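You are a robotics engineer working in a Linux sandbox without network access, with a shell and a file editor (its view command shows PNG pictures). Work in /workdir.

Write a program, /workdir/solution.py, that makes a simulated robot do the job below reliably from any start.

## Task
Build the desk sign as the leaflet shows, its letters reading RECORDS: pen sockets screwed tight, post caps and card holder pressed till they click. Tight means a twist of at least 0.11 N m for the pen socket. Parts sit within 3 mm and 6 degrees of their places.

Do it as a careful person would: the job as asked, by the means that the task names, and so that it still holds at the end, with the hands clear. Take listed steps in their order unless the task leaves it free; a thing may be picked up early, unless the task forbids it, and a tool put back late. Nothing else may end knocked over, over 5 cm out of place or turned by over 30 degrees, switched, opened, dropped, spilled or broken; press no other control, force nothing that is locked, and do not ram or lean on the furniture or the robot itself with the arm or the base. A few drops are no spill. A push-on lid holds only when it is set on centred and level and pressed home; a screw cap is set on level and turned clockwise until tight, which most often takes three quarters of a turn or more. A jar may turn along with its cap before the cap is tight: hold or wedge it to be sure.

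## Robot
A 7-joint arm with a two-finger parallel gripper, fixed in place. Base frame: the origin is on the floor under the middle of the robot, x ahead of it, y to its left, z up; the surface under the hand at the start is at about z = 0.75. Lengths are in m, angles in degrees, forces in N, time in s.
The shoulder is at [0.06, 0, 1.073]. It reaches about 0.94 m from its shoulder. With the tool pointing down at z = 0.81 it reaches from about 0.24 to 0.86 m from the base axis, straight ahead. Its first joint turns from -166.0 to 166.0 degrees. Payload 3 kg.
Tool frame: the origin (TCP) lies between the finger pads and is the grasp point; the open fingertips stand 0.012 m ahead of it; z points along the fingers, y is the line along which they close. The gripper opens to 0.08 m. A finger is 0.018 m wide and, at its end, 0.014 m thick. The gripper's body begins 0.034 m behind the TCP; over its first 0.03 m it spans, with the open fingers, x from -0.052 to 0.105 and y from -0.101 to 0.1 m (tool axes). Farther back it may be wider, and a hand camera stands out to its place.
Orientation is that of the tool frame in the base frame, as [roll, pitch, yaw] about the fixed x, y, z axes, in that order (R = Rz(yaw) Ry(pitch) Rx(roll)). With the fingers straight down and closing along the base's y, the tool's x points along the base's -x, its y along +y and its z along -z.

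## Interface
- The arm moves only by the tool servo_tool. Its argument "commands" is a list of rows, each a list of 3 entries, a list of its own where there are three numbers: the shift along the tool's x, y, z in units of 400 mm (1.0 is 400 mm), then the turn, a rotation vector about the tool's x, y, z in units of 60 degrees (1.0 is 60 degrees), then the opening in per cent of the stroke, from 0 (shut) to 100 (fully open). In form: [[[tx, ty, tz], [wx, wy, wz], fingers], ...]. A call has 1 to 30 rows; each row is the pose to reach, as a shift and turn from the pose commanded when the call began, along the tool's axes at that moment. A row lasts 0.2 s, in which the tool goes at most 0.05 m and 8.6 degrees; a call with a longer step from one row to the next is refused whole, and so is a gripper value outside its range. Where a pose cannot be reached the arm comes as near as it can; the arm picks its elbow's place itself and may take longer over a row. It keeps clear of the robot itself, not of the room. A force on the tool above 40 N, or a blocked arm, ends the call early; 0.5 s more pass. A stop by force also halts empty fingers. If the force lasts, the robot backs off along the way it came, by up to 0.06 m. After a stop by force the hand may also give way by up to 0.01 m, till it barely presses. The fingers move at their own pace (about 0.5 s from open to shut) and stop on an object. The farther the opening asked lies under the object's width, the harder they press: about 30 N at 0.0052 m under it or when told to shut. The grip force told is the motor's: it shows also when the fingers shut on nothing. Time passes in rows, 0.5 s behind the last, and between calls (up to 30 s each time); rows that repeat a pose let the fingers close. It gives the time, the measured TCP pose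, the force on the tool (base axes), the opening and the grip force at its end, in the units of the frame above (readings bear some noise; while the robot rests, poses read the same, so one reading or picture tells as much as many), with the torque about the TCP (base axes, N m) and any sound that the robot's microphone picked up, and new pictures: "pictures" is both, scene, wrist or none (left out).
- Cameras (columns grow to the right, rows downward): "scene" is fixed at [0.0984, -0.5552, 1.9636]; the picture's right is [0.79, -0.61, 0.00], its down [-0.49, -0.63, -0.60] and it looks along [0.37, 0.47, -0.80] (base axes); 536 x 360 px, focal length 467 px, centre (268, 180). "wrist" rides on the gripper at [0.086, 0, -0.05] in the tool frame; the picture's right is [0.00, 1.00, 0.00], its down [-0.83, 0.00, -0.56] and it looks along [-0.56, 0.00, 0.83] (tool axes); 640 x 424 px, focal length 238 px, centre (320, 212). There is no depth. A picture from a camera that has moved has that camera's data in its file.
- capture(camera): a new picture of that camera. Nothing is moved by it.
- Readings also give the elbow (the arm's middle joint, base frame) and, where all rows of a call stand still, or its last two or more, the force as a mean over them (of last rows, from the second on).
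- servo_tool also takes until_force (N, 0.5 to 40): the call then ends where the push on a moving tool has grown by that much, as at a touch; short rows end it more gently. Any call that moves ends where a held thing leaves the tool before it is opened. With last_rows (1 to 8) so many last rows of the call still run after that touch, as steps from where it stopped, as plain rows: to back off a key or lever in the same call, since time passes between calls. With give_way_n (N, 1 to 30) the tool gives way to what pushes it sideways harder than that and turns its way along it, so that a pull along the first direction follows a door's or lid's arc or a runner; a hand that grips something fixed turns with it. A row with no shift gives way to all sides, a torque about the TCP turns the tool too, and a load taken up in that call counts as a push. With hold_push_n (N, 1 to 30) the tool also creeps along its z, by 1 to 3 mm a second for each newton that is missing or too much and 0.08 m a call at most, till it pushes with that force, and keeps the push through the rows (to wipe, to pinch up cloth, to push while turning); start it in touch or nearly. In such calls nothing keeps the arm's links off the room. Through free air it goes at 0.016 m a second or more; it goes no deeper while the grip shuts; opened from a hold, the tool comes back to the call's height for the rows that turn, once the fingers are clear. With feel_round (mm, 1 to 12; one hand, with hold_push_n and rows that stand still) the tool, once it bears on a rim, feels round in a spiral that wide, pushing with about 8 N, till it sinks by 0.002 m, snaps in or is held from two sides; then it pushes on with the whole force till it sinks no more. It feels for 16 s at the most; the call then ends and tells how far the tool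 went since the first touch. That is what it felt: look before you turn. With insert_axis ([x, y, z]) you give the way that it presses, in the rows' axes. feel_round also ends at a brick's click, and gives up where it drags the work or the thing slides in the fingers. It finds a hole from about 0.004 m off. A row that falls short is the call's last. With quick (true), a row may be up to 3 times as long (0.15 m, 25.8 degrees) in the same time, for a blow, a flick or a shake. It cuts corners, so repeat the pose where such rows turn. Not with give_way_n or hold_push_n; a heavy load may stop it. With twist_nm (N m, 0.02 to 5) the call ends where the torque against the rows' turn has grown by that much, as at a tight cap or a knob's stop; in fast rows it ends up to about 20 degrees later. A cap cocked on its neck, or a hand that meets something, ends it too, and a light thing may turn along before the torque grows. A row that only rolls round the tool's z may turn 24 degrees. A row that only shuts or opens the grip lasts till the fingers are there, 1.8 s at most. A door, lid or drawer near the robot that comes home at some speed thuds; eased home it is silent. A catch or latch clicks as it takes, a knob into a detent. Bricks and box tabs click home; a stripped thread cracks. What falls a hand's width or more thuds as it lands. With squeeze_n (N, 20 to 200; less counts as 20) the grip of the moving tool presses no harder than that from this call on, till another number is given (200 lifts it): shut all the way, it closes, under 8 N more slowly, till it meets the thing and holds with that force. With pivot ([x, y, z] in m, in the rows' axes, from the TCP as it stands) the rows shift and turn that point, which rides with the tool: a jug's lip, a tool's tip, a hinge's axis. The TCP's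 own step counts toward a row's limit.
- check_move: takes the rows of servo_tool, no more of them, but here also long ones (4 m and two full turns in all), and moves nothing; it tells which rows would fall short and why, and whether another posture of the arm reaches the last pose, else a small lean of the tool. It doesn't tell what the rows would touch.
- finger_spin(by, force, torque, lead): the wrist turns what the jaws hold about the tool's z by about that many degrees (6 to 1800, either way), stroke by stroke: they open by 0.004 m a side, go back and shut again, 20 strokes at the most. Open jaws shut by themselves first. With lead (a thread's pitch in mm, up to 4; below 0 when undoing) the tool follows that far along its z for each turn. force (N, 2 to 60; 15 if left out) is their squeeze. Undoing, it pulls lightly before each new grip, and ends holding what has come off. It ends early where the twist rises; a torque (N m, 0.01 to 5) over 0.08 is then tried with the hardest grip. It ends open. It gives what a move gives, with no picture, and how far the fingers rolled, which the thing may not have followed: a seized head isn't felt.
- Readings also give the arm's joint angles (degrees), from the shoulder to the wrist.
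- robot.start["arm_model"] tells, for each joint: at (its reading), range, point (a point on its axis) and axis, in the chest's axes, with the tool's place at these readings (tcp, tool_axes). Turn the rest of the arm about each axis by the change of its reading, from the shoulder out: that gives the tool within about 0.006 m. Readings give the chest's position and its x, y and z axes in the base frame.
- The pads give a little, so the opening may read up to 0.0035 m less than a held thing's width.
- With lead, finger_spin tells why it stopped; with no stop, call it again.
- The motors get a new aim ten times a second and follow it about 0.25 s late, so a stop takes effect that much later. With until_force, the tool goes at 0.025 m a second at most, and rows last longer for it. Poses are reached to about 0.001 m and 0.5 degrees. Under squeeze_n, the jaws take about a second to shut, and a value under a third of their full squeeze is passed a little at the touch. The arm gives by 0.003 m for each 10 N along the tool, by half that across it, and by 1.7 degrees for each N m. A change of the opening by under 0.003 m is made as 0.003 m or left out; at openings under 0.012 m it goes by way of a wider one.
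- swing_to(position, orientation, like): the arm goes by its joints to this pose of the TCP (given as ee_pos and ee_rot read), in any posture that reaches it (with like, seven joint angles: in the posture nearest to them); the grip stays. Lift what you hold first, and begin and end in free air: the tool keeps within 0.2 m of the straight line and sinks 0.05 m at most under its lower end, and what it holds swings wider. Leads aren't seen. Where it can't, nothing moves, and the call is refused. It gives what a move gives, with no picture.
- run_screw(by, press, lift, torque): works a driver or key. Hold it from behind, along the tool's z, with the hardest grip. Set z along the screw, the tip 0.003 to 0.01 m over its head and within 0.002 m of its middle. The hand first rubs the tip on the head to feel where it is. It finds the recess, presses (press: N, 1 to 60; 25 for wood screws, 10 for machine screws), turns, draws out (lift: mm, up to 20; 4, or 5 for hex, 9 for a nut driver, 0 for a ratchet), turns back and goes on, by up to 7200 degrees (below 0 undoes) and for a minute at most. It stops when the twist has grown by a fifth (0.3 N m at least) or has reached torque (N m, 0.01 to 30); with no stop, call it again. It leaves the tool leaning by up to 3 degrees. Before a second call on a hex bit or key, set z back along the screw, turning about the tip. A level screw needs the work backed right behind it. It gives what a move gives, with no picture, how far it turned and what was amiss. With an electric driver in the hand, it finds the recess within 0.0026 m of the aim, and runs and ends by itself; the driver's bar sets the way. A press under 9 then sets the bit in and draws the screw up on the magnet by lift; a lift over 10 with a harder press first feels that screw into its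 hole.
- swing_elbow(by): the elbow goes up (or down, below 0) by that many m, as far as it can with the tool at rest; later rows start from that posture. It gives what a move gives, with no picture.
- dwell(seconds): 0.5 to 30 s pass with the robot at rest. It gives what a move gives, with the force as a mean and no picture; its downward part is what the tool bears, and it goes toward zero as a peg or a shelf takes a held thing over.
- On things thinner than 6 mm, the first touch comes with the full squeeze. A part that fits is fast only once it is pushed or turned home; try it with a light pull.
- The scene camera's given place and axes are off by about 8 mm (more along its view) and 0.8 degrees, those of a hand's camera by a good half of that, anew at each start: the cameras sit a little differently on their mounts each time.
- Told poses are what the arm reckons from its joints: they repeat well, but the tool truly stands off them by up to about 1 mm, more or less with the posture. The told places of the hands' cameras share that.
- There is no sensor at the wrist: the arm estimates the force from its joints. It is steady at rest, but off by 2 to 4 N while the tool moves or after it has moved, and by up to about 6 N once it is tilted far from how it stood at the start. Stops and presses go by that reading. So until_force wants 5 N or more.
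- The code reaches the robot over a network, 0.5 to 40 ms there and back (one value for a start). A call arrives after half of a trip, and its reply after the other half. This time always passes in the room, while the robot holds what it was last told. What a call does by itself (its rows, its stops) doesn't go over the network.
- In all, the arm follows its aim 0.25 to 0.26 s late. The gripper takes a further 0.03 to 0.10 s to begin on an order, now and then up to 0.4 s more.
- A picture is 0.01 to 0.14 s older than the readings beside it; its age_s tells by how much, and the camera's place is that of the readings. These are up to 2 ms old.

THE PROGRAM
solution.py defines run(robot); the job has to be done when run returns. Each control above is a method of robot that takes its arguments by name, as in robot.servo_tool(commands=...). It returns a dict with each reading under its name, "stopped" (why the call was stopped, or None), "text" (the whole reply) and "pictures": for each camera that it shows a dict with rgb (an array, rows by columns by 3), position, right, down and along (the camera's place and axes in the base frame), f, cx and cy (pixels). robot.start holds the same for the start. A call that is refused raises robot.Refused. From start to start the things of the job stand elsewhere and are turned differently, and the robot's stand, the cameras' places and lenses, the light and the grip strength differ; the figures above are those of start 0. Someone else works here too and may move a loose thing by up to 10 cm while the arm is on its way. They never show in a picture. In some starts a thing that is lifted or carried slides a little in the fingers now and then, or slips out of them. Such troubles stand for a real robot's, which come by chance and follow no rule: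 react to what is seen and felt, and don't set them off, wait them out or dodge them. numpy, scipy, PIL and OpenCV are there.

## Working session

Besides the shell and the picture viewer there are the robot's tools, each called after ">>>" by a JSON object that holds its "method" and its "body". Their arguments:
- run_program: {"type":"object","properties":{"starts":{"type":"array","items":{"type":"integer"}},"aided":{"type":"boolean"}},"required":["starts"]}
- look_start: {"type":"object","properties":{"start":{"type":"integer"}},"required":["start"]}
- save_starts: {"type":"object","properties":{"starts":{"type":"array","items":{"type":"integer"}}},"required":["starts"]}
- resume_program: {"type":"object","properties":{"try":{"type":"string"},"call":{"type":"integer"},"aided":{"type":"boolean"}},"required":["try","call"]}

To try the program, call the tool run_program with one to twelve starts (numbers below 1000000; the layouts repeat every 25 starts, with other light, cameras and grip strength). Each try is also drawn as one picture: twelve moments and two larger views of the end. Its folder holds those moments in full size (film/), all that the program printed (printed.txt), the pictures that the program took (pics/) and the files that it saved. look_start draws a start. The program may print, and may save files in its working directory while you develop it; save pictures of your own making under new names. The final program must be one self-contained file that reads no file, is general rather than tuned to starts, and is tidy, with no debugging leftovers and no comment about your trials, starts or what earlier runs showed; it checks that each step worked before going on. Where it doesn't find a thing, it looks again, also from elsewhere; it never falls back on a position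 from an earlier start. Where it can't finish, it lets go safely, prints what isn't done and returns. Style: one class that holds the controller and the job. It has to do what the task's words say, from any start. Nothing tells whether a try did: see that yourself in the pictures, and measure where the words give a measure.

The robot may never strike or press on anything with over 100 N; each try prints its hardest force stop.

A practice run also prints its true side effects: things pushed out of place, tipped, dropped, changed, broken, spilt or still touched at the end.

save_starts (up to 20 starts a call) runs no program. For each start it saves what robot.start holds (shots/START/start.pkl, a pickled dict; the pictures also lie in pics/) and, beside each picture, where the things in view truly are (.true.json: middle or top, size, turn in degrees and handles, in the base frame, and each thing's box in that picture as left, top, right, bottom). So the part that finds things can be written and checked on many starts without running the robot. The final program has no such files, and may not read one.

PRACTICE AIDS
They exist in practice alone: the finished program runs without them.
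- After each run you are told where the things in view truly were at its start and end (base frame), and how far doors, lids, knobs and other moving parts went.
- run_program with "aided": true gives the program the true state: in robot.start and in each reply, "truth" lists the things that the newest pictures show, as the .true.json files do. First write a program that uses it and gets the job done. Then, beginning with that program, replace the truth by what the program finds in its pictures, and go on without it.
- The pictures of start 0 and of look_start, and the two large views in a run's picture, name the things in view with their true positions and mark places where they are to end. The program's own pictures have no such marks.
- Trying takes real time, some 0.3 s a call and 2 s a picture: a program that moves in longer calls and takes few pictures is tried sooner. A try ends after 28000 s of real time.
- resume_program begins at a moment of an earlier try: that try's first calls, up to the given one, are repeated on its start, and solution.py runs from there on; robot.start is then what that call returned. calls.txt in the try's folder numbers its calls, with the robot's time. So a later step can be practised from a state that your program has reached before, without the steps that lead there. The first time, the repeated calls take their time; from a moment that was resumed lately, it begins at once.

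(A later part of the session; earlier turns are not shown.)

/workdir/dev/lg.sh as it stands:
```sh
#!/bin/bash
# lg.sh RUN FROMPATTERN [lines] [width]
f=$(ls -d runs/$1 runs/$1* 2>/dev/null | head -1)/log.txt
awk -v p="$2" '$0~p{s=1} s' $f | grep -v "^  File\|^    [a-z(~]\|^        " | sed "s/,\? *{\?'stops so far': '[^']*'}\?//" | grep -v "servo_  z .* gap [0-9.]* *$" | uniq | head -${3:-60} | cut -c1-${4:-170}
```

```bash
cd /workdir; cat src/i_look.py; sed -n 1,200p src/j_job.py
```

```text
    def find_plinth(self):
        """Finds the plinth, and with it the camera's true place on the hand."""
        picture = self.robot.start['pictures']['scene']
        for eye in ((0, -100, 270), (0, -160, 330), (0, -60, 240)):
            self.site = site = plinth_site(picture)
            self.fixtures = [make_thing(LEAFLET, site @ at(-10, 120))]
            front = heading(site[:3, 1])
            views = [self.look_near(site, (0, 0, 20), eye, yaw=front, tilt=0)]
            turns = [site @ turn('z', angle) for angle in range(-10, 11)]
            T = best_start(PLINTH, turns, views, NO_BOXES, grid(70, 2), 200)[0]
            T, match = fit(PLINTH, T, views, NO_BOXES, FREE[:3] + FLAT[3:])
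            self.site = shifted(T, (DESK - T[2, 3]) * UP)
            if match > 0.5:
                break
            picture = self.robot.capture(camera='scene')['pictures']['scene']
        else:
            raise Trouble('the plinth is not to be seen')
        self.fixtures = [make_thing(LEAFLET, self.site @ at(-10, 140))]
        for eye, yaw, tilt in (((0, -150, 170), 0, 15), ((-90, -50, 200), -70, 0), ((0, -30, 230), 0, -30),
                               ((90, -50, 200), 70, 0), ((20, 20, 220), 150, -15)):
            views.append(self.look_near(self.site, (0, -25, 20), eye, yaw=front + yaw, tilt=tilt))
        self.site, self.mount = fit_mount(PLINTH, self.site, views)
        self.plinth = make_thing(PLINTH, self.site)
        self.fixtures.append(self.plinth)

    def tour(self, stops, height):
        """Pictures of the desk from the stops that the hand can get to."""
        views = []
        for point, eye in stops:
            try:
                views.append(self.look_near(self.site, (*point, 0), (*eye, height)))
            except Trouble:
                continue
        return views

    def survey(self):
        """Finds the trays, the leaflet and the parts."""
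        views, found = self.tour(TOUR, 270), []
        for kind, T in ((LETTER_TRAY, at(-325, 15)), (FITTINGS_TRAY, at(325, 15)), (LEAFLET, at(-10, 152))):
            turns = [self.site @ T @ turn('z', angle) for angle in np.arange(-15, 15.1, 1.5)]
            T = best_start(kind, turns, views, NO_BOXES, grid(36, 3), 60)[0]
            found.append(make_thing(kind, *fit(kind, T, views, NO_BOXES, FLAT, (5, 4, 3, 2, 2))))
        self.trays, self.fixtures = found[:2], found + [self.plinth]
        wood = np.vstack([place(tray.T, grid(100, 20, (TRAY_TOP,))) for tray in self.trays])
        colours = [sample(view.rgb, project(view, wood)[None])[0][in_sight(view, wood, NO_BOXES)] for view in views]
        self.gains[:] = WOOD / np.median(np.vstack(colours), 0)
        self.search(views, PARTS)

    def missing(self, kind):
        return kind.count - sum(thing.kind is kind for thing in self.things)

    def adopt(self, guesses, least, views):
        """Takes the best of the guesses for true, as far as such parts are missing."""
        for thing in sorted(guesses, key=lambda guess: -guess.score):
            doubts = sum(other.kind is thing.kind and overlap(thing, other) for other in self.lost) - 1
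            if (thing.score > least + 0.15 * max(doubts, 0) and self.missing(thing.kind)
                    and not any(overlap(thing, other) for other in self.things)):
                blockers = self.blockers()
                self.things.append(thing)
                for view in views:
                    read(thing, view, blockers)

    def level(self, points, grow=0.0):
        """The height of the desk, tray or plinth at the points."""
        z = np.full(points.shape[:-1], self.site[2, 3])
        for top in self.fixtures:
            if top.kind is not LEAFLET:
                half = top.kind.boxes[0, 3, :3]
                over = (np.abs(place(inverse(top.T), points)[..., :2]) < half[:2] + grow).all(-1)
                z = np.where(over, np.maximum(z, top.T[2, 3] + 2 * half[2]), z)
        return z

    def at_rest(self, thing):
        """Whether a thing could lie so: not sunk into what bears it, and not in the air."""
        boxes = boxes_of(thing)[None]
        return (middle(thing)[2] > self.level(middle(thing)) + 1 * MM and clearance(boxes, self.world(), 5 * MM)[0] < 5 * MM
                and clearance(boxes, moved_boxes(self.site, SURROUNDINGS[1:]), 0)[0] > -8 * MM)

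    def search(self, views, kinds):
        """Finds the parts of these kinds that are missing and that the views show."""
        blockers = self.blockers()
        berths = [(kind, self.trays[tray].T @ T) for tray, kind, T in BERTHS]
        berths += [(seat.kind, self.plinth.T @ seat.T) for seat in self.tried if seat not in self.seated]
        self.adopt([refined(kind, T, best_views(views, kind, T, blockers, 5), blockers)
                    for kind, T in berths if kind in kinds and self.missing(kind)], 0.3, views)
        x, y = np.meshgrid(np.arange(-600, 560, 4), np.arange(-400, 360, 4))
        points = place(self.site, np.dstack([x, y, 0 * x]) * MM)
        points[..., 2] = self.level(points) + 7 * MM
        blockers, guesses = self.blockers(), []
        for kind in filter(self.missing, kinds):
            for spot in colour_spots(kind, points, views, blockers)[0][:self.missing(kind) + 4]:
                levels = sorted({float(self.level(spot, grow)) for grow in (-0.015, 0, 0.015)})
                guesses += filter(self.at_rest, guess_at(kind, spot, levels, views, blockers))
        self.adopt(guesses, 0.45, views)
        for kind in filter(self.missing, kinds):
            free = [g for g in guesses if g.kind is kind and not any(overlap(g, o) for o in self.things)]
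            for guess in sorted(free, key=lambda g: -g.score)[:2]:
                self.adopt(filter(self.at_rest, guess_leaning(kind, middle(guess), views, self.blockers())), 0.45, views)

    def look_round(self, point, radius, height, count):
        """Pictures of a point from several sides."""
        x, y, _ = place(inverse(self.site), point) / MM
        turns = np.radians(-90 + 360 * np.arange(count) / count)
        return self.tour([((x, y), (x + radius * np.cos(a), y + radius * np.sin(a))) for a in turns], height)

    def seek(self, kind):
        """Looks for missing parts: where one was last, then all over the desk."""
        places = [middle(thing) for thing in self.lost if thing.kind is kind]
        for wide in (False, True) if places else (True,):
            if self.missing(kind):
                views = self.tour(TOUR[::-1], 230) if wide else self.look_round(places[-1], 80, 220, 3)
                for top in (self.plinth, *self.trays):
                    self.follow_up(top, views)
                self.review(views)
                self.search(views, PARTS)

    def forget(self, thing):
        self.things.remove(thing)
        self.lost.append(thing)
        self.seated = {seat: other for seat, other in self.seated.items() if other is not thing}

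    def review(self, views):
        """Forgets the things that the views should show well and don't."""
        fast = [self.seated.get(seat) for seat in self.fastened]
        for thing in [thing for thing in self.things if thing is not self.held and thing not in fast]:
            kind, blockers = thing.kind, self.blockers(thing)
            some = [view for view in best_views(views, kind, thing.T, blockers, 3) if norm(view.T[:3, 3] - middle(thing)) < 0.35
                    and edges_in_view(kind, thing.T, view, blockers).share > 0.6]
            if len(some) > 1 and fit(kind, thing.T, some, blockers, (1, 1, 1, 2, 2, 2), (3, 2, 2))[1] < 0.25:
                self.forget(thing)

    def load(self, top):
        """The parts that stand on the plinth or on a tray."""
        return [thing for thing in self.things if thing is not self.held
                and (np.abs(place(inverse(top.T), middle(thing))[:2]) < top.kind.boxes[0, 3, :2]).all()]

    def follow_up(self, top, views, far=True):
        """Fits the plinth or a tray to new pictures, and moves all that stands on it along."""
        load = self.load(top)
        fixed = {thing: seat.T for seat, thing in self.seated.items()} if top is self.plinth else {
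            thing: inverse(top.T) @ thing.T for thing in load}
        edges = np.vstack([top.kind.edges[:0]] + [moved_edges(T, thing.kind.edges) for thing, T in fixed.items()])
        shape = make_shape([top.kind.edges, edges[edges[:, 2] > 2 * top.kind.boxes[0, 3, 2]]],
                           [block(1, 1, 0, 1), top.kind.boxes[1:], *(moved_boxes(T, thing.kind.boxes) for thing, T in fixed.items())], True)
        blockers = self.blockers(top, *fixed)
        shown = sorted(((edges_in_view(shape, top.T, view, blockers).X, view) for view in views), key=lambda pair: -len(pair[0]))
        views = [view for points, view in shown[:6] if len(points) > (150 if far else 40)]
        if not views:
            return 0.0
        T, match = fit(shape, top.T, views, blockers, FLAT, (5, 4, 3, 2, 2))
        for enough, shifts, angles in ((0.8, grid(9, 1), np.arange(-3, 4)), (0.4 * far, grid(105, 3), np.arange(-15, 16, 1.5))):
            if match < enough:
                turns = [spun(top.T, shown[0][0].mean(0), UP, angle) for angle in angles]
                start = best_start(shape, turns, views[:2], blockers, shifts, 150)[0]
                other, better = fit(shape, start, views, blockers, FLAT, (5, 4, 3, 2, 2))
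                if better > 1.1 * match:
                    T, match = other, better
        if match > 0.3:
            for thing in load:
                thing.T = T @ inverse(top.T) @ thing.T
            top.T = T
        return match

    def check_plinth(self):
        """Looks at the whole plinth, which may have moved."""
        front = heading(self.plinth.T[:3, 1])
        views = [self.look_near(self.plinth.T, (0, -20, 20), (0, -110, 250), yaw=front, tilt=0)]
        if self.follow_up(self.plinth, views) < 0.35:
            raise Trouble('the plinth is not where it was')

    def refit(self, thing, view, reach=12):
        """Fits a thing that is at rest to one more picture; tells whether it may be there."""
        kind, blockers, turning = thing.kind, self.blockers(thing), (thing.kind.wobble, thing.kind.wobble, 5)
        if edges_in_view(kind, thing.T, view, blockers).share < 0.25:
            return True
        T, thing.score = sighted(kind, thing.T, view, blockers, (1.5, 1.5, 0.6), turning)
        if thing.score < 0.8:
            angles = np.linspace(-reach, reach, 7) * 0.04 / norm(kind.size) if abs(thing.T[2, 2]) < 0.97 or not kind.round else [0]
            turns = [spun(thing.T, middle(thing), UP, angle) for angle in angles]
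            start = best_start(kind, turns, [view], blockers, grid(reach, 0.75), 120)[0]
            other, match = sighted(kind, start, view, blockers, (3, 3, 0.6), turning)
            if match > 1.2 * thing.score + 0.05:
                T, thing.score = other, match
        if thing.score > 0.33:
            thing.T = shifted(T, (thing.T[2, 3] - T[2, 3]) * UP)
            read(thing, view, blockers)
        return thing.score > 0.33

    def make_sure_of(self, thing, view, reach=12):
        if not self.refit(thing, view, reach):
            self.forget(thing)
            raise Trouble(f'the {thing.kind.name} is not where it was')

    def inspect(self, thing, sure):
        """Looks at a thing's telling faces, one after the other, till sure() holds."""
        normals = [thing.T[:3, 2], -thing.T[:3, 2]] + [thing.T[:3, 1], -thing.T[:3, 1]] * bool(thing.kind.prints)
        sights = [unit(normal + 0.9 * UP) for normal in normals if normal[2] > -0.5]
        for sight in sorted(sights, key=lambda sight: norm(middle(thing) + 0.15 * sight - self.tool[:3, 3])):
            if sure():
                break
            try:
                view = self.look_at(middle(thing), middle(thing) + 0.15 * sight)
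            except Trouble:
                continue
            self.make_sure_of(thing, view)

    # ------------------------------------------------------------ planning

    def cheapest(self, thing, tools, openings, costs, may_clear):
        """The best of some poses for taking a thing: its number, its cost and the things in its way."""
        near = [other for other in self.things if may_clear and other is not thing and other not in self.seated.values()
                and norm(middle(other) - middle(thing)) < 0.3]
        world, bother = self.world(thing, *near), np.array([np.inf] + [other.kind.bother for other in near])[:, None]
        best, order = Record(cost=np.inf, number=0), np.argsort(costs)
        for some in np.split(order, range(1000, len(order), 1000)):
            if costs[some[0]] >= best.cost:
                break
            strains = self.strains(tools[some], openings[some], world, [boxes_of(other) for other in near])
            total = costs[some] + np.minimum(strains, bother).sum(0)
            k = total.argmin()
            if total[k] < best.cost:
                best = Record(cost=total[k], number=some[k], T=inverse(thing.T) @ tools[some[k]], opening=openings[some[k]],
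                              in_the_way=list(itertools.compress(near, strains[1:, k] > bother[1:, 0])))
        return best

    def plan(self, thing, seat, freely):
        """The grip to take a thing by, with its next rest unless it can go straight to the seat.

        Freely, the grip may also be askew, or need other parts to be cleared away first.
        """
        kind, options = thing.kind, grips(thing.kind)
        seating = 6 * slant_cost(options.T, seat.most_tilt if seat else 95)
        if seat:
            some, openings = np.isfinite(seating), np.broadcast_to(options.width + PLAY, seating.shape)
            seating[some] += self.strain(self.plinth.T @ seat.T @ options.T[some], openings[some], self.world(thing))
        to_go, then, stops = ways_home(kind, seating.min(0), bool(seat))
        thing.T = squared_up(thing)
        tools = thing.T @ options.T
        costs = slant_cost(tools, 65, 0.4) + to_go
        best = self.cheapest(thing, tools.reshape(-1, 4, 4), np.tile(options.width + PLAY, len(tools)), costs.ravel(), freely)
        best.then, best.rough = then[best.number % len(then)], False
        stop = max(stops, key=lambda stop: stop.side[2, :3] @ thing.T[2, :3] - 1e-3 * stop.cost)
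        if freely and best.cost > stop.cost + ASKEW + 1 and self.sunk(thing) < 5 * MM:
            tools, openings, askew = rough_grips(thing)
            rough = self.cheapest(thing, tools, openings, askew + stop.cost + ASKEW, True)
            if rough.cost < best.cost:
                best, rough.then, rough.rough = rough, stop, True
        best.least = costs.min()
        return best

    def slides(self, thing):
        """The ways to slide a part over what it rests on, with the fingertips on its top."""
        boxes, world, centre = boxes_of(thing), self.world(thing), middle(thing)
        size, axis = np.ptp(corners(boxes), axis=0), thing.T[:3, 2]
        if self.sunk(thing) > 3 * MM or size[2] > 60 * MM:
            return
        opening = max(np.sort(thing.kind.size)[1] - 26 * MM, 0) * (thing.kind is not PLATE)
        poses = bearing_on([centre + size[2] / 2 * UP], range(-45, 46, 5) if size[2] < 30 * MM else [0])
        ways = (thing.T @ SIDES[np.abs(thing.T[2, :3] @ SIDES[:, :3, 2].T).argmax()] @ spins(30))[:, :3, 0]
        if thing.kind.round and abs(axis[2]) < 0.5:
            poses, ways = poses[np.abs(poses[:, :3, 1] @ axis) < 0.85], np.array([axis, -axis])
        first = self.strain(poses, opening, world, 6 * MM, 2 * MM)
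        for way in unit(ways * [1, 1, 0]):
            tools, worst = poses[np.isfinite(first)], first[np.isfinite(first)]
            for by in np.arange(0.02, 0.11, 0.02)[:, None] * way:
                if (not len(tools) or clearance(moved_boxes(pose(by + 3 * MM * UP)[None], boxes), world, 0)[0] < -1.5 * MM
                        or np.ptp(self.level(centre + np.outer([0, 1], by + 0.015 * way))) > 2 * MM):
                    break
                worst = np.maximum(worst, self.strain(shifted(tools, by), opening, world, 6 * MM, 2 * MM))
                costs = SLIDE + worst + (tilt_of(tools) / 45) ** 2 + norm(by) / 0.05
                yield Record(cost=costs.min(), things=[thing], by=by, tool=tools[costs.argmin()], opening=opening, in_the_way=[])
                tools, worst = tools[np.isfinite(worst)], worst[np.isfinite(worst)]

    def tray_slide(self, tray, by):
        """The way to slide a tray, with the open fingers on its bare top."""
        things = [tray] + self.load(tray)
        tools = bearing_on(place(tray.T, grid(80, 20, [TRAY_TOP])), [0])
        costs = SLIDE + norm(by) / 0.1 + norm((tools - tray.T)[:, :2, 3]) / 0.1
        for shift, world in ((0 * by, self.world()), (by, self.world(*things))):
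            costs += self.strain(shifted(tools, shift + 8 * MM * UP), WIDE, world, 7 * MM, 4 * MM)
        swept = moved_boxes(np.array([pose(share * by) for share in (0.5, 1)]), boxes_of(tray)[:1])
        in_the_way = [other for other in self.things + [self.plinth]
                      if other not in things and clearance(swept, boxes_of(other), 5 * MM).min() < 5 * MM]
        return Record(cost=costs.min() + sum(getattr(other.kind, 'bother', np.inf) for other in in_the_way), things=things,
                      by=by, tool=tools[costs.argmin()], opening=WIDE, in_the_way=in_the_way)

    def next_move(self, thing, seat, freely, trays=()):
        """The best way to get at a thing: a grip, or a slide of it or of one of the trays to make room."""
        best = self.plan(thing, seat, freely)
        least = best.least
        if best.cost < least + SLIDE + 0.5:
            return best
        moves = list(self.slides(thing))
        moves += [self.tray_slide(tray, -by * self.site[:3, 1]) for tray in trays for by in (0.12, 0.17)
                  if tray not in self.drawn and norm(middle(tray) - middle(thing)) < 0.3]
        for move in sorted(moves, key=lambda move: move.cost):
            if move.cost + least < best.cost:
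                poses = [other.T for other in move.things]
                shift_all(move.things, move.by)
                move.cost += (self.plan(thing, seat, False) if move.things[0] is thing else self.next_move(thing, seat, True)).cost
                for other, T in zip(move.things, poses):
                    other.T = T
                best = min(best, move, key=lambda move: move.cost)
        return best

    # ------------------------------------------------------------ taking and putting down

    def set_fingers(self, opening, **options):
        self.opening = min(opening, WIDE)
        self.send([self.tool] * 2, **options)

    def aim(self, thing, grip):
        """The hand's pose for a grip, its fingers level where they nearly are."""
        T = thing.T @ grip.T
        return spun(T, T[:3, 3], unit(np.cross(T[:3, 1], UP)), np.degrees(T[2, 1])) if abs(T[2, 1]) < 0.05 else T

    def take(self, thing, grip, label=None):
        kind, world = thing.kind, self.world(thing)
        tool = self.aim(thing, grip)
        spare = clearance(moved_boxes(tool[None], finger_boxes(grip.opening)), world[1:], 6 * MM)[0]
        self.opening = min(grip.opening + 2 * max(spare - 2 * MM, 0), WIDE)
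        away = way_out(tool)
        above = corners(boxes_of(thing))[:, 2].max() - tool[2, 3] + 28 * MM
        self.travel(shifted(tool, above * away))
        self.make_sure_of(thing, self.snap())
        if label and turn_right_way(thing, label)[1]:
            raise Trouble(f'the {kind.name} is the other way round')
        tool = self.aim(thing, grip)
        if not np.isfinite(tightness(tool[None], grip.opening, world, least=-1.5 * MM)[0]):
            raise Trouble(f'the {kind.name} has moved')
        self.settle(shifted(tool, (above - 10 * MM) * away), 1 * MM, 1)
        if self.creep(tool, 9, 4 * MM) and norm((tool - self.tool)[:3, 3]) > 3 * MM:
            self.rise(above)
            self.forget(thing)
            raise Trouble(f'the fingers met something at the {kind.name}')
        self.refit(thing, self.snap(), 4)
        self.settle(self.aim(thing, grip), 1.2 * MM, 1)
        self.set_fingers(0, squeeze_n=kind.squeeze)
        thing.width = min(face.width for face in kind.faces) if grip.rough else grip.opening - PLAY
        if not thing.width - 4.5 * MM < self.gap < grip.opening - PLAY + 2 * MM:
            self.forget(thing)
            raise Trouble(f'the fingers did not close on the {kind.name}')
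        thing.in_hand, self.held = self.between_fingers(inverse(self.tool) @ thing.T, kind), thing
        self.rise(self.sunk(thing) + 12 * MM, 8 * MM)

    def between_fingers(self, seen, kind):
        """A part's pose in the hand once the pads have squared and centred it."""
        faces = [face for face in kind.faces if abs(face.width - 1.5 * MM - self.gap) < 3.5 * MM]
        if not faces:
            return seen
        frames = seen @ np.vstack([kind.twins @ face.frame for face in faces])
        frame = frames[np.abs(frames[:, 1, 1]).argmax()]
        T = nudged(seen, np.r_[0, 0, 0, np.cross(frame[:3, 1], [0, np.sign(frame[1, 1]), 0])], place(seen, kind.centre))
        return shifted(T, [0, -place(T, kind.centre)[1], 0])

    def sunk(self, thing):
        """How far a thing has to rise to be out of what it stands in."""
        boxes, world = boxes_of(thing), self.world(thing)
        lifts = np.arange(0, 0.07, 0.002)
        gaps = clearance(moved_boxes(np.array([pose(lift * UP) for lift in lifts]), boxes), world, MM)
        return lifts[np.argmax(gaps > 0)]

    def check_hold(self, view):
        """Fits the held thing's pose in the hand to a picture; it may have slid or turned."""
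        thing, axes = self.held, self.tool[:3, :3]
        kind, blockers = thing.kind, self.blockers(thing)
        T, thing.score = sighted(kind, thing.T, view, blockers, (1, 0.3, 1.5), (0.5, 1.5, 0.5), axes)
        if thing.score < 0.8:
            shifts = grid(12, 0.75)[:, [0, 2, 1]] @ axes.T
            turns = [spun(thing.T, self.tool[:3, 3], axes[:, 1], angle) for angle in range(-24, 25, 4)]
            start = best_start(kind, turns, [view], blockers, shifts, 120)[0]
            other, match = sighted(kind, start, view, blockers, (5, 0.3, 5), (0.5, 10, 0.5), axes)
            if match > 1.2 * thing.score + 0.05 + norm(turn_between(T, other)) / 80:
                T, thing.score = other, match
        thing.T, thing.in_hand = T, inverse(self.tool) @ T
        read(thing, view, blockers)

    def let_go(self):
        self.ease_off()
        thing, self.held = self.held, None
        thing.T = self.tool @ thing.in_hand
        self.set_fingers(self.gap + PLAY + 1.5 * MM)
        self.rise(max(corners(boxes_of(thing))[:, 2].max() - self.tool[2, 3], 0) + 30 * MM, 10 * MM)

    def slide(self, move):
        """Bears on a part or a tray with the fingertips and draws it along."""
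        thing, tool, self.opening = move.things[0], move.tool, move.opening
        is_tray, before = thing in self.trays, middle(thing)
        self.travel(shifted(tool, 20 * MM * UP), 1 * MM)
        if not is_tray:
            self.make_sure_of(thing, self.snap())
            tool = shifted(tool, middle(thing) - before)
            self.settle(shifted(tool, 8 * MM * UP), 1 * MM, 1)
        if self.creep(shifted(tool, -6 * MM * UP), 5, 1 * MM):
            push = dict(hold_push_n=22 if is_tray else 7, insert_axis=(-self.tool[2, :3]).tolist())
            self.send([self.tool] * 6, **push)
            self.send(waypoints(self.tool, shifted(self.tool, move.by), stride=6 * MM), **push)
            shift_all(move.things, move.by)
        self.rise(0.05)
        if is_tray:
            self.drawn.setdefault(thing, before)
            self.follow_up(thing, [self.look_near(thing.T, (0, 0, 0), (0, -40, 260))])
        else:
            self.make_sure_of(thing, self.snap(), 20)
```

```bash
cd /workdir; sed -n 200,520p src/j_job.py; cat dev/hook.py
```

```text
    def free_spots(self, reach):
        """Points of the bare desk in front, up to reach (mm) aside: first those with room that are handy."""
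        spots = place(self.site, np.array([(x, y, 0) for x in range(-reach, reach + 1, 40) for y in (-180, -220, -260)]) * MM)
        room = np.minimum(point_gaps(spots, self.world()[1:]).min(1), 0.09)
        cramped = np.maximum(0.56 - norm(spots[:, :2]), 0)
        return spots[np.argsort(cramped - room + 0.02 * norm(spots - self.tool[:3, 3]) + (room < 0.05))]

    def resting_place(self, rest, reach):
        """Where on the free desk to lay the held thing, turned so that the next grip can be had."""
        thing, world, opening = self.held, self.world(), self.gap + PLAY
        sides = rest.side @ thing.kind.twins
        side = sides[awkwardness(sides @ inverse(thing.in_hand)).argmin()]
        best = (np.inf, None)
        for spot in self.free_spots(reach)[:24:2]:
            stands = pose(spot) @ spins(15)
            tools = stands @ side @ inverse(thing.in_hand)
            cost = self.strain(tools, opening, world, 4 * MM, -2 * MM)
            cost += np.array([norm(turn_between(self.tool, T)) for T in tools]) / 180
            cost += np.minimum(self.strain(stands @ rest.side @ rest.grip, opening, world), 20)
            best = min(best, (cost.min(), stands[cost.argmin()] @ side), key=lambda pair: pair[0])
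            if best[0] < 6:
                break
        if best[1] is None:
            raise Trouble(f'the {thing.kind.name} cannot be put down so')
        return best[1]

    def put_aside(self, rest, reach=480):
        """Puts the held thing down on the free desk."""
        thing = self.held
        for _ in range(3):
            goal = self.resting_place(rest, reach)
            self.travel(shifted(goal, 20 * MM * UP) @ inverse(thing.in_hand))
            self.check_hold(self.snap())
            if norm(turn_between(thing.T, goal)) < 6:
                break
        self.settle(shifted(goal, 6 * MM * UP) @ inverse(thing.in_hand), 0.5 * MM, 1)
        self.creep(shifted(goal, -12 * MM * UP) @ inverse(thing.in_hand), 6, 0.7 * MM)
        level = shifted(goal, (middle(thing) - place(goal, thing.kind.centre)) * [1, 1, 0])
        self.let_go()
        thing.T = level
        self.make_sure_of(thing, self.snap())

    # ------------------------------------------------------------ seating

    def seat_seen(self, seat, view):
        """The seat's pose as a picture from close by shows it."""
        T, hosts = self.plinth.T @ seat.T, [self.seated[host] for host in seat.hosts]
        if hosts:
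            for host in hosts:
                self.refit(host, view, 4)
            off = [(host.T - self.plinth.T @ place_of.T)[:3, 3] for host, place_of in zip(hosts, seat.hosts)]
            return shifted(T, np.clip(np.mean(off, 0), -MM, MM) * [1, 1, 0])
        near = norm(PLINTH.edges[:, :3] - seat.T[:3, 3]) < 0.06
        rims = make_shape([PLINTH.edges[near]], [PLINTH.boxes])
        blockers = boxes_of(*self.things)
        blockers[:, 3, :3] += 1.5 * MM
        return fit(rims, self.plinth.T, [view], blockers, (1, 1, 0.01, 0.01, 0.01, 0.01), (3, 2, 2))[0] @ seat.T

    def bring_over(self, seat):
        """Holds the thing just over its seat; gives the thing's pose when it is in."""
        thing, checked = self.held, False
        tools = self.plinth.T @ seat.T @ thing.kind.twins @ inverse(thing.in_hand)
        cost = self.strain(tools, self.gap + PLAY, self.world(), 4 * MM, -1 * MM)
        cost += np.array([norm(turn_between(self.tool, T)) for T in tools]) / 240
        cost += norm(((tools @ CAMERA) - self.plinth.T)[:, :2, 3]) / 0.1
        cost[1:] += 4 * (thing.kind in (PLATE, PACK))       # these keep their fronts to the front
        if not np.isfinite(cost.min()):
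            raise Trouble(f'the {thing.kind.name} cannot be seated as it is held')
        twin = thing.kind.twins[cost.argmin()]
        goal = self.plinth.T @ seat.T @ twin
        over = (seat.depth + 14 * MM) * UP
        for _ in range(4):
            self.travel(shifted(goal, over) @ inverse(thing.in_hand), 1 * MM)
            view = self.snap()
            self.check_hold(view)
            if self.follow_up(self.plinth, [view], False) < 0.3 and not checked:
                self.check_plinth()
                goal, checked = self.plinth.T @ seat.T @ twin, True
                continue
            goal = self.seat_seen(seat, view) @ twin
            if norm((shifted(goal, over) - thing.T)[:3, 3]) < 3 * MM and norm(turn_between(thing.T, goal)) < 3:
                return goal
        raise Trouble(f'the {thing.kind.name} does not come over its seat')

    def insert(self, seat, proud=0.0):
        """Sets the held thing into its seat, but for so many mm; gives the hand's pose when it is home."""
        thing = self.held
        for feel in (2.5, 4, 5):
            goal = self.bring_over(seat)
            tool = goal @ inverse(thing.in_hand)
            self.settle(shifted(tool, (seat.depth + 4 * MM) * UP), 0.4 * MM, 2)
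            self.creep(shifted(tool, -2 * MM * UP))
            if (self.tool - tool)[2, 3] > (proud + 1.5) * MM:
                self.send([self.tool] * 3, hold_push_n=10, feel_round=feel, insert_axis=(-self.tool[2, :3]).tolist())
                self.creep(shifted(self.tool, ((tool - self.tool)[2, 3] - 2 * MM) * UP))
            if (self.tool - tool)[2, 3] < (proud + 2) * MM:
                return tool
            self.rise((tool - self.tool)[2, 3] + seat.depth + 14 * MM, 8 * MM)
        raise Trouble(f'the {thing.kind.name} does not go in')

    def press(self, seat):
        """Sets the held thing on its seat and presses it till it clicks."""
        thing, self.clicked = self.held, False
        self.insert(seat, 3)
        self.send([self.tool] * 12, hold_push_n=30)
        if not self.clicked:
            self.let_go()
            top = shifted(self.tool, place(self.plinth.T @ seat.T, thing.kind.size * UP) + FINGERTIP * UP - self.tool[:3, 3])
            self.set_fingers(0)
            self.travel(hand(top[:3, 3] + 10 * MM * UP, yaw_and_lean(top)[0]), 1 * MM)
            self.creep(shifted(self.tool, -14 * MM * UP))
            self.send([self.tool] * 12, hold_push_n=30)
            if not self.clicked:
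                self.creep(shifted(self.tool, -4 * MM * UP), 12, 0.5 * MM)
            self.rise(0.04)
        if not self.clicked:
            raise Trouble(f'the {thing.kind.name} did not click')
        self.fastened.add(seat)

    def screw(self, seat):
        """Sets the held thing on its stud and turns it till it is tight."""
        thing, tool = self.held, self.insert(seat, 4.5)
        self.settle(shifted(tool, (self.tool - tool)[2, 3] * UP), 0.7 * MM, 1)
        self.held, thing.T, rolled = None, self.plinth.T @ seat.T, 0
        for _ in range(3):
            self.note(self.robot.finger_spin(by=1080, force=15, torque=0.16, lead=1.25))
            rolled += self.reply.get('fingers rolled', 0)
            if self.reply['stopped']:
                break
        self.opening = self.gap
        self.rise(0.05, 10 * MM)
        self.check_plinth()
        if rolled < 1000 or rolled > 3000:
            self.forget(thing)
            raise Trouble(f'the {thing.kind.name} did not take the thread')
        self.fastened.add(seat)

    def misfit(self, thing, seat):
        """How far a part is from its seat, as a share of what the leaflet allows."""
        goal = self.plinth.T @ seat.T
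        angle = min(norm(turn_between(thing.T, T)) for T in goal @ thing.kind.twins)
        if thing.kind.round:
            angle = np.degrees(np.arccos(min(thing.T[2, 2], 1)))
        return max(norm(middle(thing) - place(goal, thing.kind.centre)) / (3 * MM), angle / 6)

    def sits(self, thing, seat, view):
        """Whether a picture shows the part in its seat."""
        self.follow_up(self.plinth, [view], False)
        thing.T = self.plinth.T @ seat.T
        seen = self.refit(thing, view, 6) and self.misfit(thing, seat) < 2
        if not (seen and thing.kind.wobble > 1):
            thing.T = self.plinth.T @ seat.T
        return seen

    def seat_held(self, seat):
        """Brings the held thing home, lets it go and sees that it sits."""
        thing = self.held
        self.tried += [seat] * (seat not in self.tried)
        getattr(self, seat.how)(seat)
        self.seated[seat] = thing
        if self.held:
            self.let_go()
        if seat in self.fastened:
            thing.T = self.plinth.T @ seat.T
        elif not (self.sits(thing, seat, self.snap())
                  or any(self.sits(thing, seat, view) for view in self.look_round(middle(thing), 80, 240, 3))):
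            self.forget(thing)
            raise Trouble(f'the {thing.kind.name} does not seem to sit')

    def handle(self, thing, seat):
        """Brings a thing one step nearer to its seat or, with no seat, out of the way."""
        kind, move = thing.kind, self.next_move(thing, seat, bool(seat), self.trays * bool(seat))
        if not np.isfinite(move.cost):
            self.forget(thing)
            raise Trouble(f'there is no room to take the {kind.name}')
        if move.in_the_way:
            self.handle(move.in_the_way[0], None)
        elif hasattr(move, 'by'):
            self.slide(move)
        else:
            self.take(thing, move, seat.label if seat and len(kind.ways) > 1 and (kind.tells or kind.prints) else None)
            if move.then:
                self.put_aside(move.then, 480 if seat else 120)
            else:
                self.seat_held(seat)

    def work_on(self, seat):
        if self.held and self.held.kind is seat.kind:
            self.seat_held(seat)
            return
        thing = self.choose(seat)
        if seat.how == 'insert' and self.misfit(thing, seat) < 0.8 + thing.kind.wobble / 3:
            self.seated[seat] = thing
        else:
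            self.handle(thing, seat)

    def loose(self, kind):
        return [thing for thing in self.things if thing.kind is kind and thing not in self.seated.values()]

    def choose(self, seat):
        """A loose part for the seat, known well enough to be taken."""
        kind = seat.kind
        if kind is LETTER or not self.loose(kind) or self.last in self.lost[-1:]:
            self.seek(kind)
        loose = self.loose(kind)
        if not loose:
            raise Trouble(f'no {kind.name} is to be seen')
        if kind is LETTER:
            self.last = self.choose_letter(loose, seat)
            return self.last
        if self.last not in loose:
            self.last = min(loose, key=lambda thing: self.plan(thing, seat, False).cost if len(loose) > 1 else 0)
        thing = self.last
        if len(kind.ways) > 1 and (kind.tells or kind.prints):
            self.inspect(thing, lambda: turn_right_way(thing)[0] > 0.3)
            turn_right_way(thing)
        return thing

    def choose_letter(self, loose, seat):
        """The block that reads as the seat's letter, with all the open seats in mind."""
        seats = [seat] + [other for other in SEATS if other.kind is LETTER and other not in (seat, *self.seated)]
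        for _ in range(len(loose)):
            worth = np.array([[thing.evidence[:, LETTER.labels.index(other.label)].max() for other in seats] for thing in loose])
            worth[:, 0] = np.where(worth[:, 0] > 1, 1.05, 1) * worth[:, 0]
            rows, columns = linear_sum_assignment(-worth)
            thing = loose[rows[columns.argmin()]]
            if self.last in loose and LETTER.labels[self.last.evidence.max(0).argmax()] == seat.label:
                thing = self.last

            def sure():
                best = thing.evidence.max(0)
                return (turn_right_way(thing, seat.label)[0] > 0.6
                        and best[LETTER.labels.index(seat.label)] > max(np.sort(best)[-2] + 0.6, 1.0))
            self.inspect(thing, sure)
            if sure():
                return thing
        raise Trouble(f'no letter reads {seat.label}')

    def recover(self):
        """Gets the hand clear after some trouble, and empty if what it holds can be put down."""
        thing = self.held
        if not thing:
            self.set_fingers(self.gap + 6 * MM)
            self.rise(0.04)
            return
        self.rise(self.sunk(thing) + 10 * MM, 8 * MM)
        stops = ways_home(thing.kind, np.zeros(len(grips(thing.kind).cost)), False)[2]
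        self.put_aside(min(stops, key=lambda rest: awkwardness(rest.side @ thing.kind.twins @ inverse(thing.in_hand)).min()))

    def attempt(self, step, *details):
        """Does a step, and recovers if it goes wrong."""
        for action in (lambda: step(*details), self.recover):
            try:
                return action()
            except (Trouble, self.robot.Refused) as trouble:
                print(trouble)

    def look_over(self):
        """Looks the sign over from the front; what isn't seen in its seat is no longer taken for home."""
        views = self.tour([((0.6 * x, 0), (x, -130)) for x in (120, 0, -120)], 250)
        self.follow_up(self.plinth, views)
        self.review(views)

    def open_seats(self):
        return [seat for seat in SEATS if seat not in self.seated]

    def build(self):
        """Works through the leaflet till each part is seen to be home, or a seat has had its tries."""
        tries = dict.fromkeys(SEATS, 15)
        for _ in range(3):
            while self.open_seats():
                seat = self.open_seats()[0]
                if tries[seat] <= 0:
                    return
                self.attempt(self.work_on, seat)
                tries[seat] -= 1 if self.loose(seat.kind) else 3
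            self.attempt(self.look_over)
            if not self.open_seats():
                return

    def push_back(self, tray):
        """Slides a tray back to where it stood."""
        by = self.drawn[tray] - middle(tray)
        if norm(by) > 15 * MM:
            move = self.tray_slide(tray, by * min(0.175 / norm(by), 1))
            if not np.isfinite(move.cost) or move.in_the_way:
                raise Trouble('a tray cannot be pushed back')
            self.slide(move)

    def leave(self):
        """Sets down what the hand still holds, and takes the hand clear of the desk."""
        if self.held:
            self.travel(shifted(self.tool, self.free_spots(480)[0] + 0.15 * UP - self.tool[:3, 3]))
            self.creep(shifted(self.tool, -0.16 * UP), stride=4 * MM)
            self.let_go()
        self.travel(self.site @ hand((0, -0.2, 0.25), 90))

    def run(self):
        try:
            self.find_plinth()
            self.survey()
        except (Trouble, self.robot.Refused) as trouble:
            print(trouble)
        else:
            self.build()
            for tray in 2 * list(self.drawn) * (not self.held):
                self.attempt(self.push_back, tray)
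            self.attempt(self.leave)
        undone = [f'{seat.kind.name} {seat.label}'.strip() for seat in self.open_seats()]
        print('not done: ' + ', '.join(undone) if undone else 'the sign is built')


def run(robot):
    SignBuilder(robot).run()
import pickle, time, traceback, functools
LOG, EXTRA, STATE, EXPERIMENT, OFFSET = [], {'trace': [], 'states': {}}, None, None, 0
import io, base64
SHARED = {n: v for n, v in globals().items() if isinstance(v, Record) and n.isupper()}
SHARED.update({'SEAT%d' % k: v for k, v in enumerate(globals().get('SEATS', []))})
class Pick(pickle.Pickler):
    def persistent_id(s, o):
        if isinstance(o, Record): return next((n for n, v in SHARED.items() if v is o), None)
    def reducer_override(s, o):
        return NotImplemented
class Unpick(pickle.Unpickler):
    def persistent_load(s, n): return SHARED[n]
    def find_class(s, m, n): return Record if n == 'Record' else super().find_class(m, n)
import sys, types
sys.modules.setdefault('rec', types.ModuleType('rec')).Record = Record; Record.__module__ = 'rec'
def freeze(B):
    f = io.BytesIO(); Pick(f).dump({k: v for k, v in vars(B).items() if k not in ('robot', 'reply')}); return f.getvalue()
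import builtins
def log(*a): LOG.append(' '.join(map(str, a)))
def print(*a): log('PRINT', *a)
class Spy:
    def __init__(s, robot):
        s.robot, s.start, s.Refused, s.calls, s.pics = robot, robot.start, robot.Refused, [('skip', {}, {'pictures': {}})] * OFFSET, 0
    def __getattr__(s, name):
        def call(**k):
            r = getattr(s.robot, name)(**k)
            slim = {a: b for a, b in r.items() if a != 'pictures'}
            slim['pictures'] = {c: {a: b for a, b in p.items() if a != 'rgb'} for c, p in (r.get('pictures') or {}).items()}
            s.calls.append((name, k, slim))
            o = ' '.join('%s=%s' % (a[:9], b) for a, b in k.items() if a not in ('commands', 'camera', 'insert_axis', 'squeeze_n'))
            extra = {a: b for a, b in r.items() if a not in ('time_s', 'ee_pos', 'ee_rot', 'ft_force', 'torque', 'finger_gap', 'finger_force', 'joint angles', 'elbow', 'chest position', 'chest axes', 'text', 'pictures', 'stopped', 'truth') and not a.startswith(('joints allow', 'stopped in', 'mean force', 'stops so'))}
            if name not in ('capture', 'swing_elbow') and (o or extra or r.get('stopped')):
                log('     #%d' % len(s.calls), name[:6], o, 'z %.1f' % (r['ee_pos'][2] * 1000 - 750), 'F', r['ft_force'], 'gap %.1f' % (r['finger_gap'] * 1000), (r.get('stopped') or '').replace('stopped in ', '').replace('the force on the tool changed by as much as was asked', 'touch').split(';')[0], extra or '')
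            return r
        return call
def brief(T, P):
    U = inverse(P) @ T; e = Rotation.from_matrix(U[:3, :3]).as_euler('xyz', degrees=True)
    return '(%.1f %.1f %.1f | %.1f %.1f %.1f)' % (*U[:3, 3] / MM, *e)
def delta(A, B, c=np.zeros(3), axes=np.eye(3)):
    return '[%.1f %.1f %.1f | %.1f %.1f %.1f]' % (*(place(B, c) - place(A, c)) @ axes / MM, *turn_between(A, B) @ axes)
class Dev(SignBuilder):
    def keep(s): EXTRA['states'][len(s.robot.calls)] = freeze(s)
    def work_on(s, seat):
        s.keep(); log('STEP', s.n(), SEATS.index(seat), seat.kind.name, seat.label); return super().work_on(seat)
    def misfit(s, thing, seat):
        m = super().misfit(thing, seat)
        if m < 3: log('   misfit %.2f' % m)
        return m
    def forget(s, thing): log('  FORGET', s.n(), thing.kind.name, brief(thing.T, s.site)); super().forget(thing)
    def adopt(s, *a):
        k = len(s.things); super().adopt(*a)
        if EXTRA.get('surveyed') or STATE:
            for t in s.things[k:]: log('  FOUND', s.n(), t.kind.name, '%.2f' % t.score, brief(t.T, s.site))
    def bring_over(s, *a): s.keep(); log('  OVER', s.n()); r = s.goal = super().bring_over(*a); s.keep(); return r
    def n(s): return '#%d' % len(s.robot.calls)
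    def tr(s, name, T): EXTRA['trace'].append((len(s.robot.calls), name, T)); EXTRA.update(mount=s.mount, gains=s.gains, plinth=s.site)
    def survey(s):
        super().survey(); EXTRA['surveyed'] = 1; log('SURVEY', s.n(), 'plinth', np.round(s.site[:3, 3], 4), round(heading(s.site[:3, 0]), 2), ' '.join(f'{t.kind.name[-6:]}:{t.score:.2f}' for t in s.things), 'missing', [k.name for k in PARTS if s.missing(k)])
    def refit(s, thing, view, *a):
        T = thing.T
        try: return super().refit(thing, view, *a)
        finally: s.tr(thing.kind.name, thing.T); log('   refit', s.n(), thing.kind.name, '%.2f' % thing.score, brief(thing.T, s.site), delta(T, thing.T, thing.kind.centre, s.site[:3, :3]), np.round(np.sort(np.max(thing.evidence, 1))[::-1][:2], 1) if len(thing.evidence) > 1 else '')
    def check_hold(s, view):
        T = s.held.T; super().check_hold(view); s.tr(s.held.kind.name, s.held.T); log('   hold', s.n(), '%.2f' % s.held.score, delta(T, s.held.T, s.held.kind.centre, s.tool[:3, :3]))
    def seat_seen(s, seat, view):
        T = super().seat_seen(seat, view); log('   seat', delta(s.plinth.T @ seat.T, T, axes=s.site[:3, :3])); return T
    def take(s, thing, grip, label=None):
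        log('  TAKE', s.n(), thing.kind.name, label, brief(thing.T, s.site), 'tool', brief(thing.T @ grip.T, s.site), 'open %.0f cost %.1f' % (grip.opening / MM, grip.cost), 'rough' if grip.rough else 'aside' if grip.then else 'home', 'cpu %.0f' % time.process_time())
        super().take(thing, grip, label)
    def slide(s, m):
        log('  SLIDE', s.n(), 'tray' if m.things[0] in s.trays else m.things[0].kind.name, brief(m.things[0].T, s.site), 'by', np.round(m.by @ s.site[:3, :3] / MM), 'tool', brief(m.tool, s.site), 'cost %.1f' % m.cost); super().slide(m)
    def insert(s, seat, *a):
        r = super().insert(seat, *a); log('   inserted', s.n(), delta(s.goal, s.held.T, axes=s.site[:3, :3])); return r
    def follow_up(s, top, views, *a):
        T = top.T; m = super().follow_up(top, views, *a); s.tr('plinth', s.plinth.T); log('   follow', s.n(), 'plinth' if top is s.plinth else 'tray', '%.2f' % m, delta(T, top.T, axes=s.site[:3, :3])); return m
    def seek(s, kind):
        m = s.missing(kind); super().seek(kind)
        if m: log('  SEEK', s.n(), kind.name, m, '->', s.missing(kind))
def run(robot):
    spy = Spy(robot)
    try:
        if STATE:
            B = Dev.__new__(Dev); vars(B).update(Unpick(io.BytesIO(base64.b64decode(STATE))).load()); B.robot = spy
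            vars(B).pop('haze', 0); vars(B).setdefault('drawn', {})
            B.reply = robot.start
            (EXPERIMENT or Dev.build)(B)
        else: (EXPERIMENT or Dev.run)(Dev(spy))
    except BaseException as e:
        log(traceback.format_exc()[-1500:])
    finally:
        log('calls', len(spy.calls), 'cpu %.0f' % time.process_time())
        builtins.print('; '.join([l[:100].replace('PRINT ', '') for l, m in zip(LOG, [0] + LOG) if l.startswith(('PRINT', 'Traceb', 'calls'))][-6:]))
        open('log.txt', 'w').write('\n'.join(LOG) + '\n')
        if type(robot).__name__ != 'Replay': pickle.dump((robot.start, spy.calls, EXTRA), open('calls.pkl', 'wb'))
```

```bash
cd /workdir; cat dev/off.py dev/t9.py dev/cl.py; ls runs | tail -20; dev/lg.sh 022_start0 "TAKE|FORGET|PRINT|FOUND|SLIDE" 60 170 | tail -32
```

```text
"""exec this for offline work on a run: thaw(run, call) gives the builder's state."""
_n=__name__; __name__='x'
exec(open('dev/rv.py').read())
for _f in ['\n'.join(open(f).read() for f in sorted(glob.glob('src/[h-z]_*.py'))), open('dev/hook.py').read()]: exec(_f)
del print; __name__=_n
def thaw(X,n):
    B=Dev.__new__(Dev); vars(B).update(Unpick(io.BytesIO(X['states'][n])).load()); B.robot=Record(calls=[]); B.clicked=False; vars(B).pop('haze',0); vars(B).setdefault('drawn',{}); return B
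# offline walk through the plan of each layout
_n4=__name__; __name__='y'
exec(open('dev/t7.py').read()); __name__=_n4
ims=[]
for s in map(int,sys.argv[1:]):
    B=scene2(s); P=B.site; B.missing=lambda k:0
    for se in SEATS:
        k=se.kind; L=B.loose(k)[:1 if k is LETTER else 9]
        if not L: print(s,k.name,'missing'); continue
        t=min(L,key=lambda t:B.plan(t,se,False).cost)
        for rep in range(5):
            t0=time.time(); g=B.next_move(t,se,True,B.trays); where='%4.0f %4.0f %3.0f'%tuple(place(inverse(P),middle(t))/MM); dt='%.0fs'%(time.time()-t0)
            if not np.isfinite(g.cost):
                print(s,k.name,where,'NO ROOM',brief(t.T,P),dt,flush=True); im=topmap(B,middle(t),mark=t); cv2.putText(im,str(s),(2,14),0,.5,(255,0,255)); ims.append(im); break
            if g.in_the_way:
                o=g.in_the_way[0]; print(s,k.name,where,'clear',o.kind.name,'%.1f'%g.cost,'then %.1f'%B.next_move(o,None,False).cost,dt,flush=True)
                o.T=set_down(o.kind,o.T,B.free_spots(120)[0])
            elif hasattr(g,'by'):
                print(s,k.name,where,'slide','tray' if g.things[0] in B.trays else 'it',np.round(g.by@P[:3,:3]/MM)[:2],'tilt %.0f'%tilt_of(g.tool),'%.1f'%g.cost,dt,flush=True)
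                shift_all(g.things,g.by); B.drawn[g.things[0]]=0
            else:
                if g.rough or rep or g.cost>g.least+5: print(s,k.name,where,'cost %.1f/%.1f open %.0f'%(g.cost,g.least,g.opening/MM),'rough' if g.rough else 'aside' if g.then else 'home','tilt %.0f'%tilt_of(t.T@g.T),dt,flush=True)
                break
        t.T=P@se.T; B.seated[se]=t
if ims: sheet(ims,4,'v/hard%s.png'%sys.argv[1])
"""cl.py RUN from to : the calls, with the tool in the plinth's frame"""
_n=__name__; __name__='x'; exec(open('dev/rv.py').read())
start,calls,X=load_run(sys.argv[1]); P=inverse(X['plinth'])
for n in range(int(sys.argv[2]),min(int(sys.argv[3]),len(calls))+1):
    name,k,r=calls[n-1]
    if 'ee_pos' in r:
        U=P@pose(r['ee_pos'],Rotation.from_euler('xyz',r['ee_rot'],degrees=True).as_matrix()); y=heading(-U[:3,0]); t=np.degrees(np.arccos(-U[2,2].clip(-1,1)))
        print(n,name[:7],len(k.get('commands',[])),'t%.0f'%r['time_s'],'(%.0f %.0f %.0f) yaw %.0f tilt %.0f'%(*U[:3,3]/MM,y,t),r['ft_force'],'gap %.1f'%(r['finger_gap']*1000),(r['stopped'] or '')[:50],r.get('heard',''))
009_start3
010_start3
011_start3
012_start3
013_start14
014_start14
015_start1
015_start7
016_start1
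017_start1
018_start1
018_start12
018_start4
019_start12
020_start12
021_start12
022_start0
022_start12
022_start2
022_start4
   hold #116 0.21 [0.0 -0.3 -0.5 | -0.0 1.2 -0.0]
   follow #116 plinth 0.47 [-1.0 -2.2 -0.0 | 0.0 0.0 0.0]
   seat [0.0 -0.1 -0.0 | 0.0 0.0 0.0]
     #119 servo_ until_for=7 z 64.6 F [-0.8, -0.4, 0.2] gap 22.9 row 6: touch 
     #120 servo_ hold_push=10 feel_roun=2.5 z 59.9 F [0.6, 1.3, 0.9] gap 22.9 row 3: it sank and bears again, or is held from two sides {'the tool went since the first to
     #121 servo_ until_for=7 z 59.9 F [0.6, 1.1, 1.6] gap 22.9 row 4: touch 
   inserted #121 [-2.7 2.0 4.6 | -0.2 0.1 0.1]
     #123 finger by=1080 force=15 torque=0.16 lead=1.25 z 59.5 F [-1.0, -1.5, 1.1] gap 36.0  {'fingers rolled': 1080.0, 'strokes': 7}
     #124 finger by=1080 force=15 torque=0.16 lead=1.25 z 59.0 F [0.5, 0.4, -0.4] gap 34.8 the twist at the wrist rose to the torque asked for {'fingers rolled': 357.0, '
   follow #127 plinth 0.72 [2.9 -1.3 -0.0 | 0.0 -0.0 -1.3]
STEP #127 1 pen socket  
   refit #130 pen socket 0.65 (258.0 199.0 10.9 | 90.0 0.0 99.2) [0.3 -1.2 0.0 | -0.0 -0.0 2.7] [-0.6 -0.7]
   refit #134 pen socket 0.57 (303.8 210.8 10.9 | -90.0 0.0 99.6) [-1.6 4.0 -0.0 | -0.0 -0.0 0.3] [-0.3 -1. ]
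  TAKE #134 pen socket   (256.4 202.9 10.9 | 90.0 0.0 99.6) tool (280.6 203.8 22.5 | -165.0 -0.0 9.6) open 28 cost 13.3 aside cpu 38
   refit #137 pen socket 0.65 (256.2 202.7 10.9 | 90.0 0.0 100.0) [-0.2 0.1 0.0 | 0.0 -0.0 0.4] [-0.  -1.2]
     #139 servo_ until_for=9 z 22.7 F [0.2, -0.7, 0.1] gap 36.0  
   refit #140 pen socket 0.47 (255.7 203.0 10.9 | 90.0 0.0 99.7) [-0.5 0.2 -0.0 | -0.0 0.0 -0.3] [-0.2 -1.9]
   hold #146 0.65 [0.4 -0.6 -0.5 | 0.0 -0.1 0.5]
     #148 servo_ until_for=6 z 23.0 F [-0.2, -0.4, 0.7] gap 20.9 row 13: touch 
   refit #151 pen socket 0.68 (-341.1 -232.2 10.9 | 90.0 15.0 119.6) [-0.8 -0.2 -0.0 | -0.0 0.0 -0.7] [-0.5 -2.9]
STEP #151 1 pen socket  
  TAKE #151 pen socket   (-341.1 -232.2 10.9 | 90.0 15.0 119.6) tool (-308.1 -213.4 21.3 | 180.0 30.0 29.6) open 28 cost 7.4 aside cpu 38
   refit #155 pen socket 0.51 (-342.1 -233.8 10.9 | 90.0 15.0 120.3) [-1.1 -1.4 -0.0 | -0.0 0.0 0.7] [-0.7 -3.5]
     #157 servo_ until_for=9 z 21.6 F [0.5, 0.2, -1.2] gap 36.0  
   refit #158 pen socket 0.50 (-339.4 -233.1 10.9 | 90.0 15.0 121.5) [2.4 1.1 0.0 | 0.0 -0.0 1.2] [-1.1 -4.3]
   hold #163 1.00 [5.5 -0.1 -0.0 | 0.4 9.6 0.5]
   hold #165 0.99 [-0.2 0.2 -0.1 | 0.0 0.1 0.0]
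     #167 servo_ until_for=6 z 40.6 F [-1.6, 0.5, 2.2] gap 21.7 row 5: touch 
   refit #170 pen socket 0.66 (-324.9 -225.5 0.0 | -0.0 0.0 120.3) [-5.1 -5.5 0.0 | -0.0 -0.0 0.0] [ 1.3 -5.8]
STEP #170 1 pen socket  
  TAKE #170 pen socket   (-324.9 -225.5 0.0 | -0.0 0.0 120.3) tool (-324.9 -225.5 32.0 | 180.0 -0.0 -14.7) open 28 cost 0.1 home cpu 39
   refit #173 pen socket 0.68 (-323.9 -225.0 0.0 | 0.0 0.0 120.3) [1.0 0.5 0.0 | 0.0 0.0 -0.0] [ 1.8 -6.3]
```

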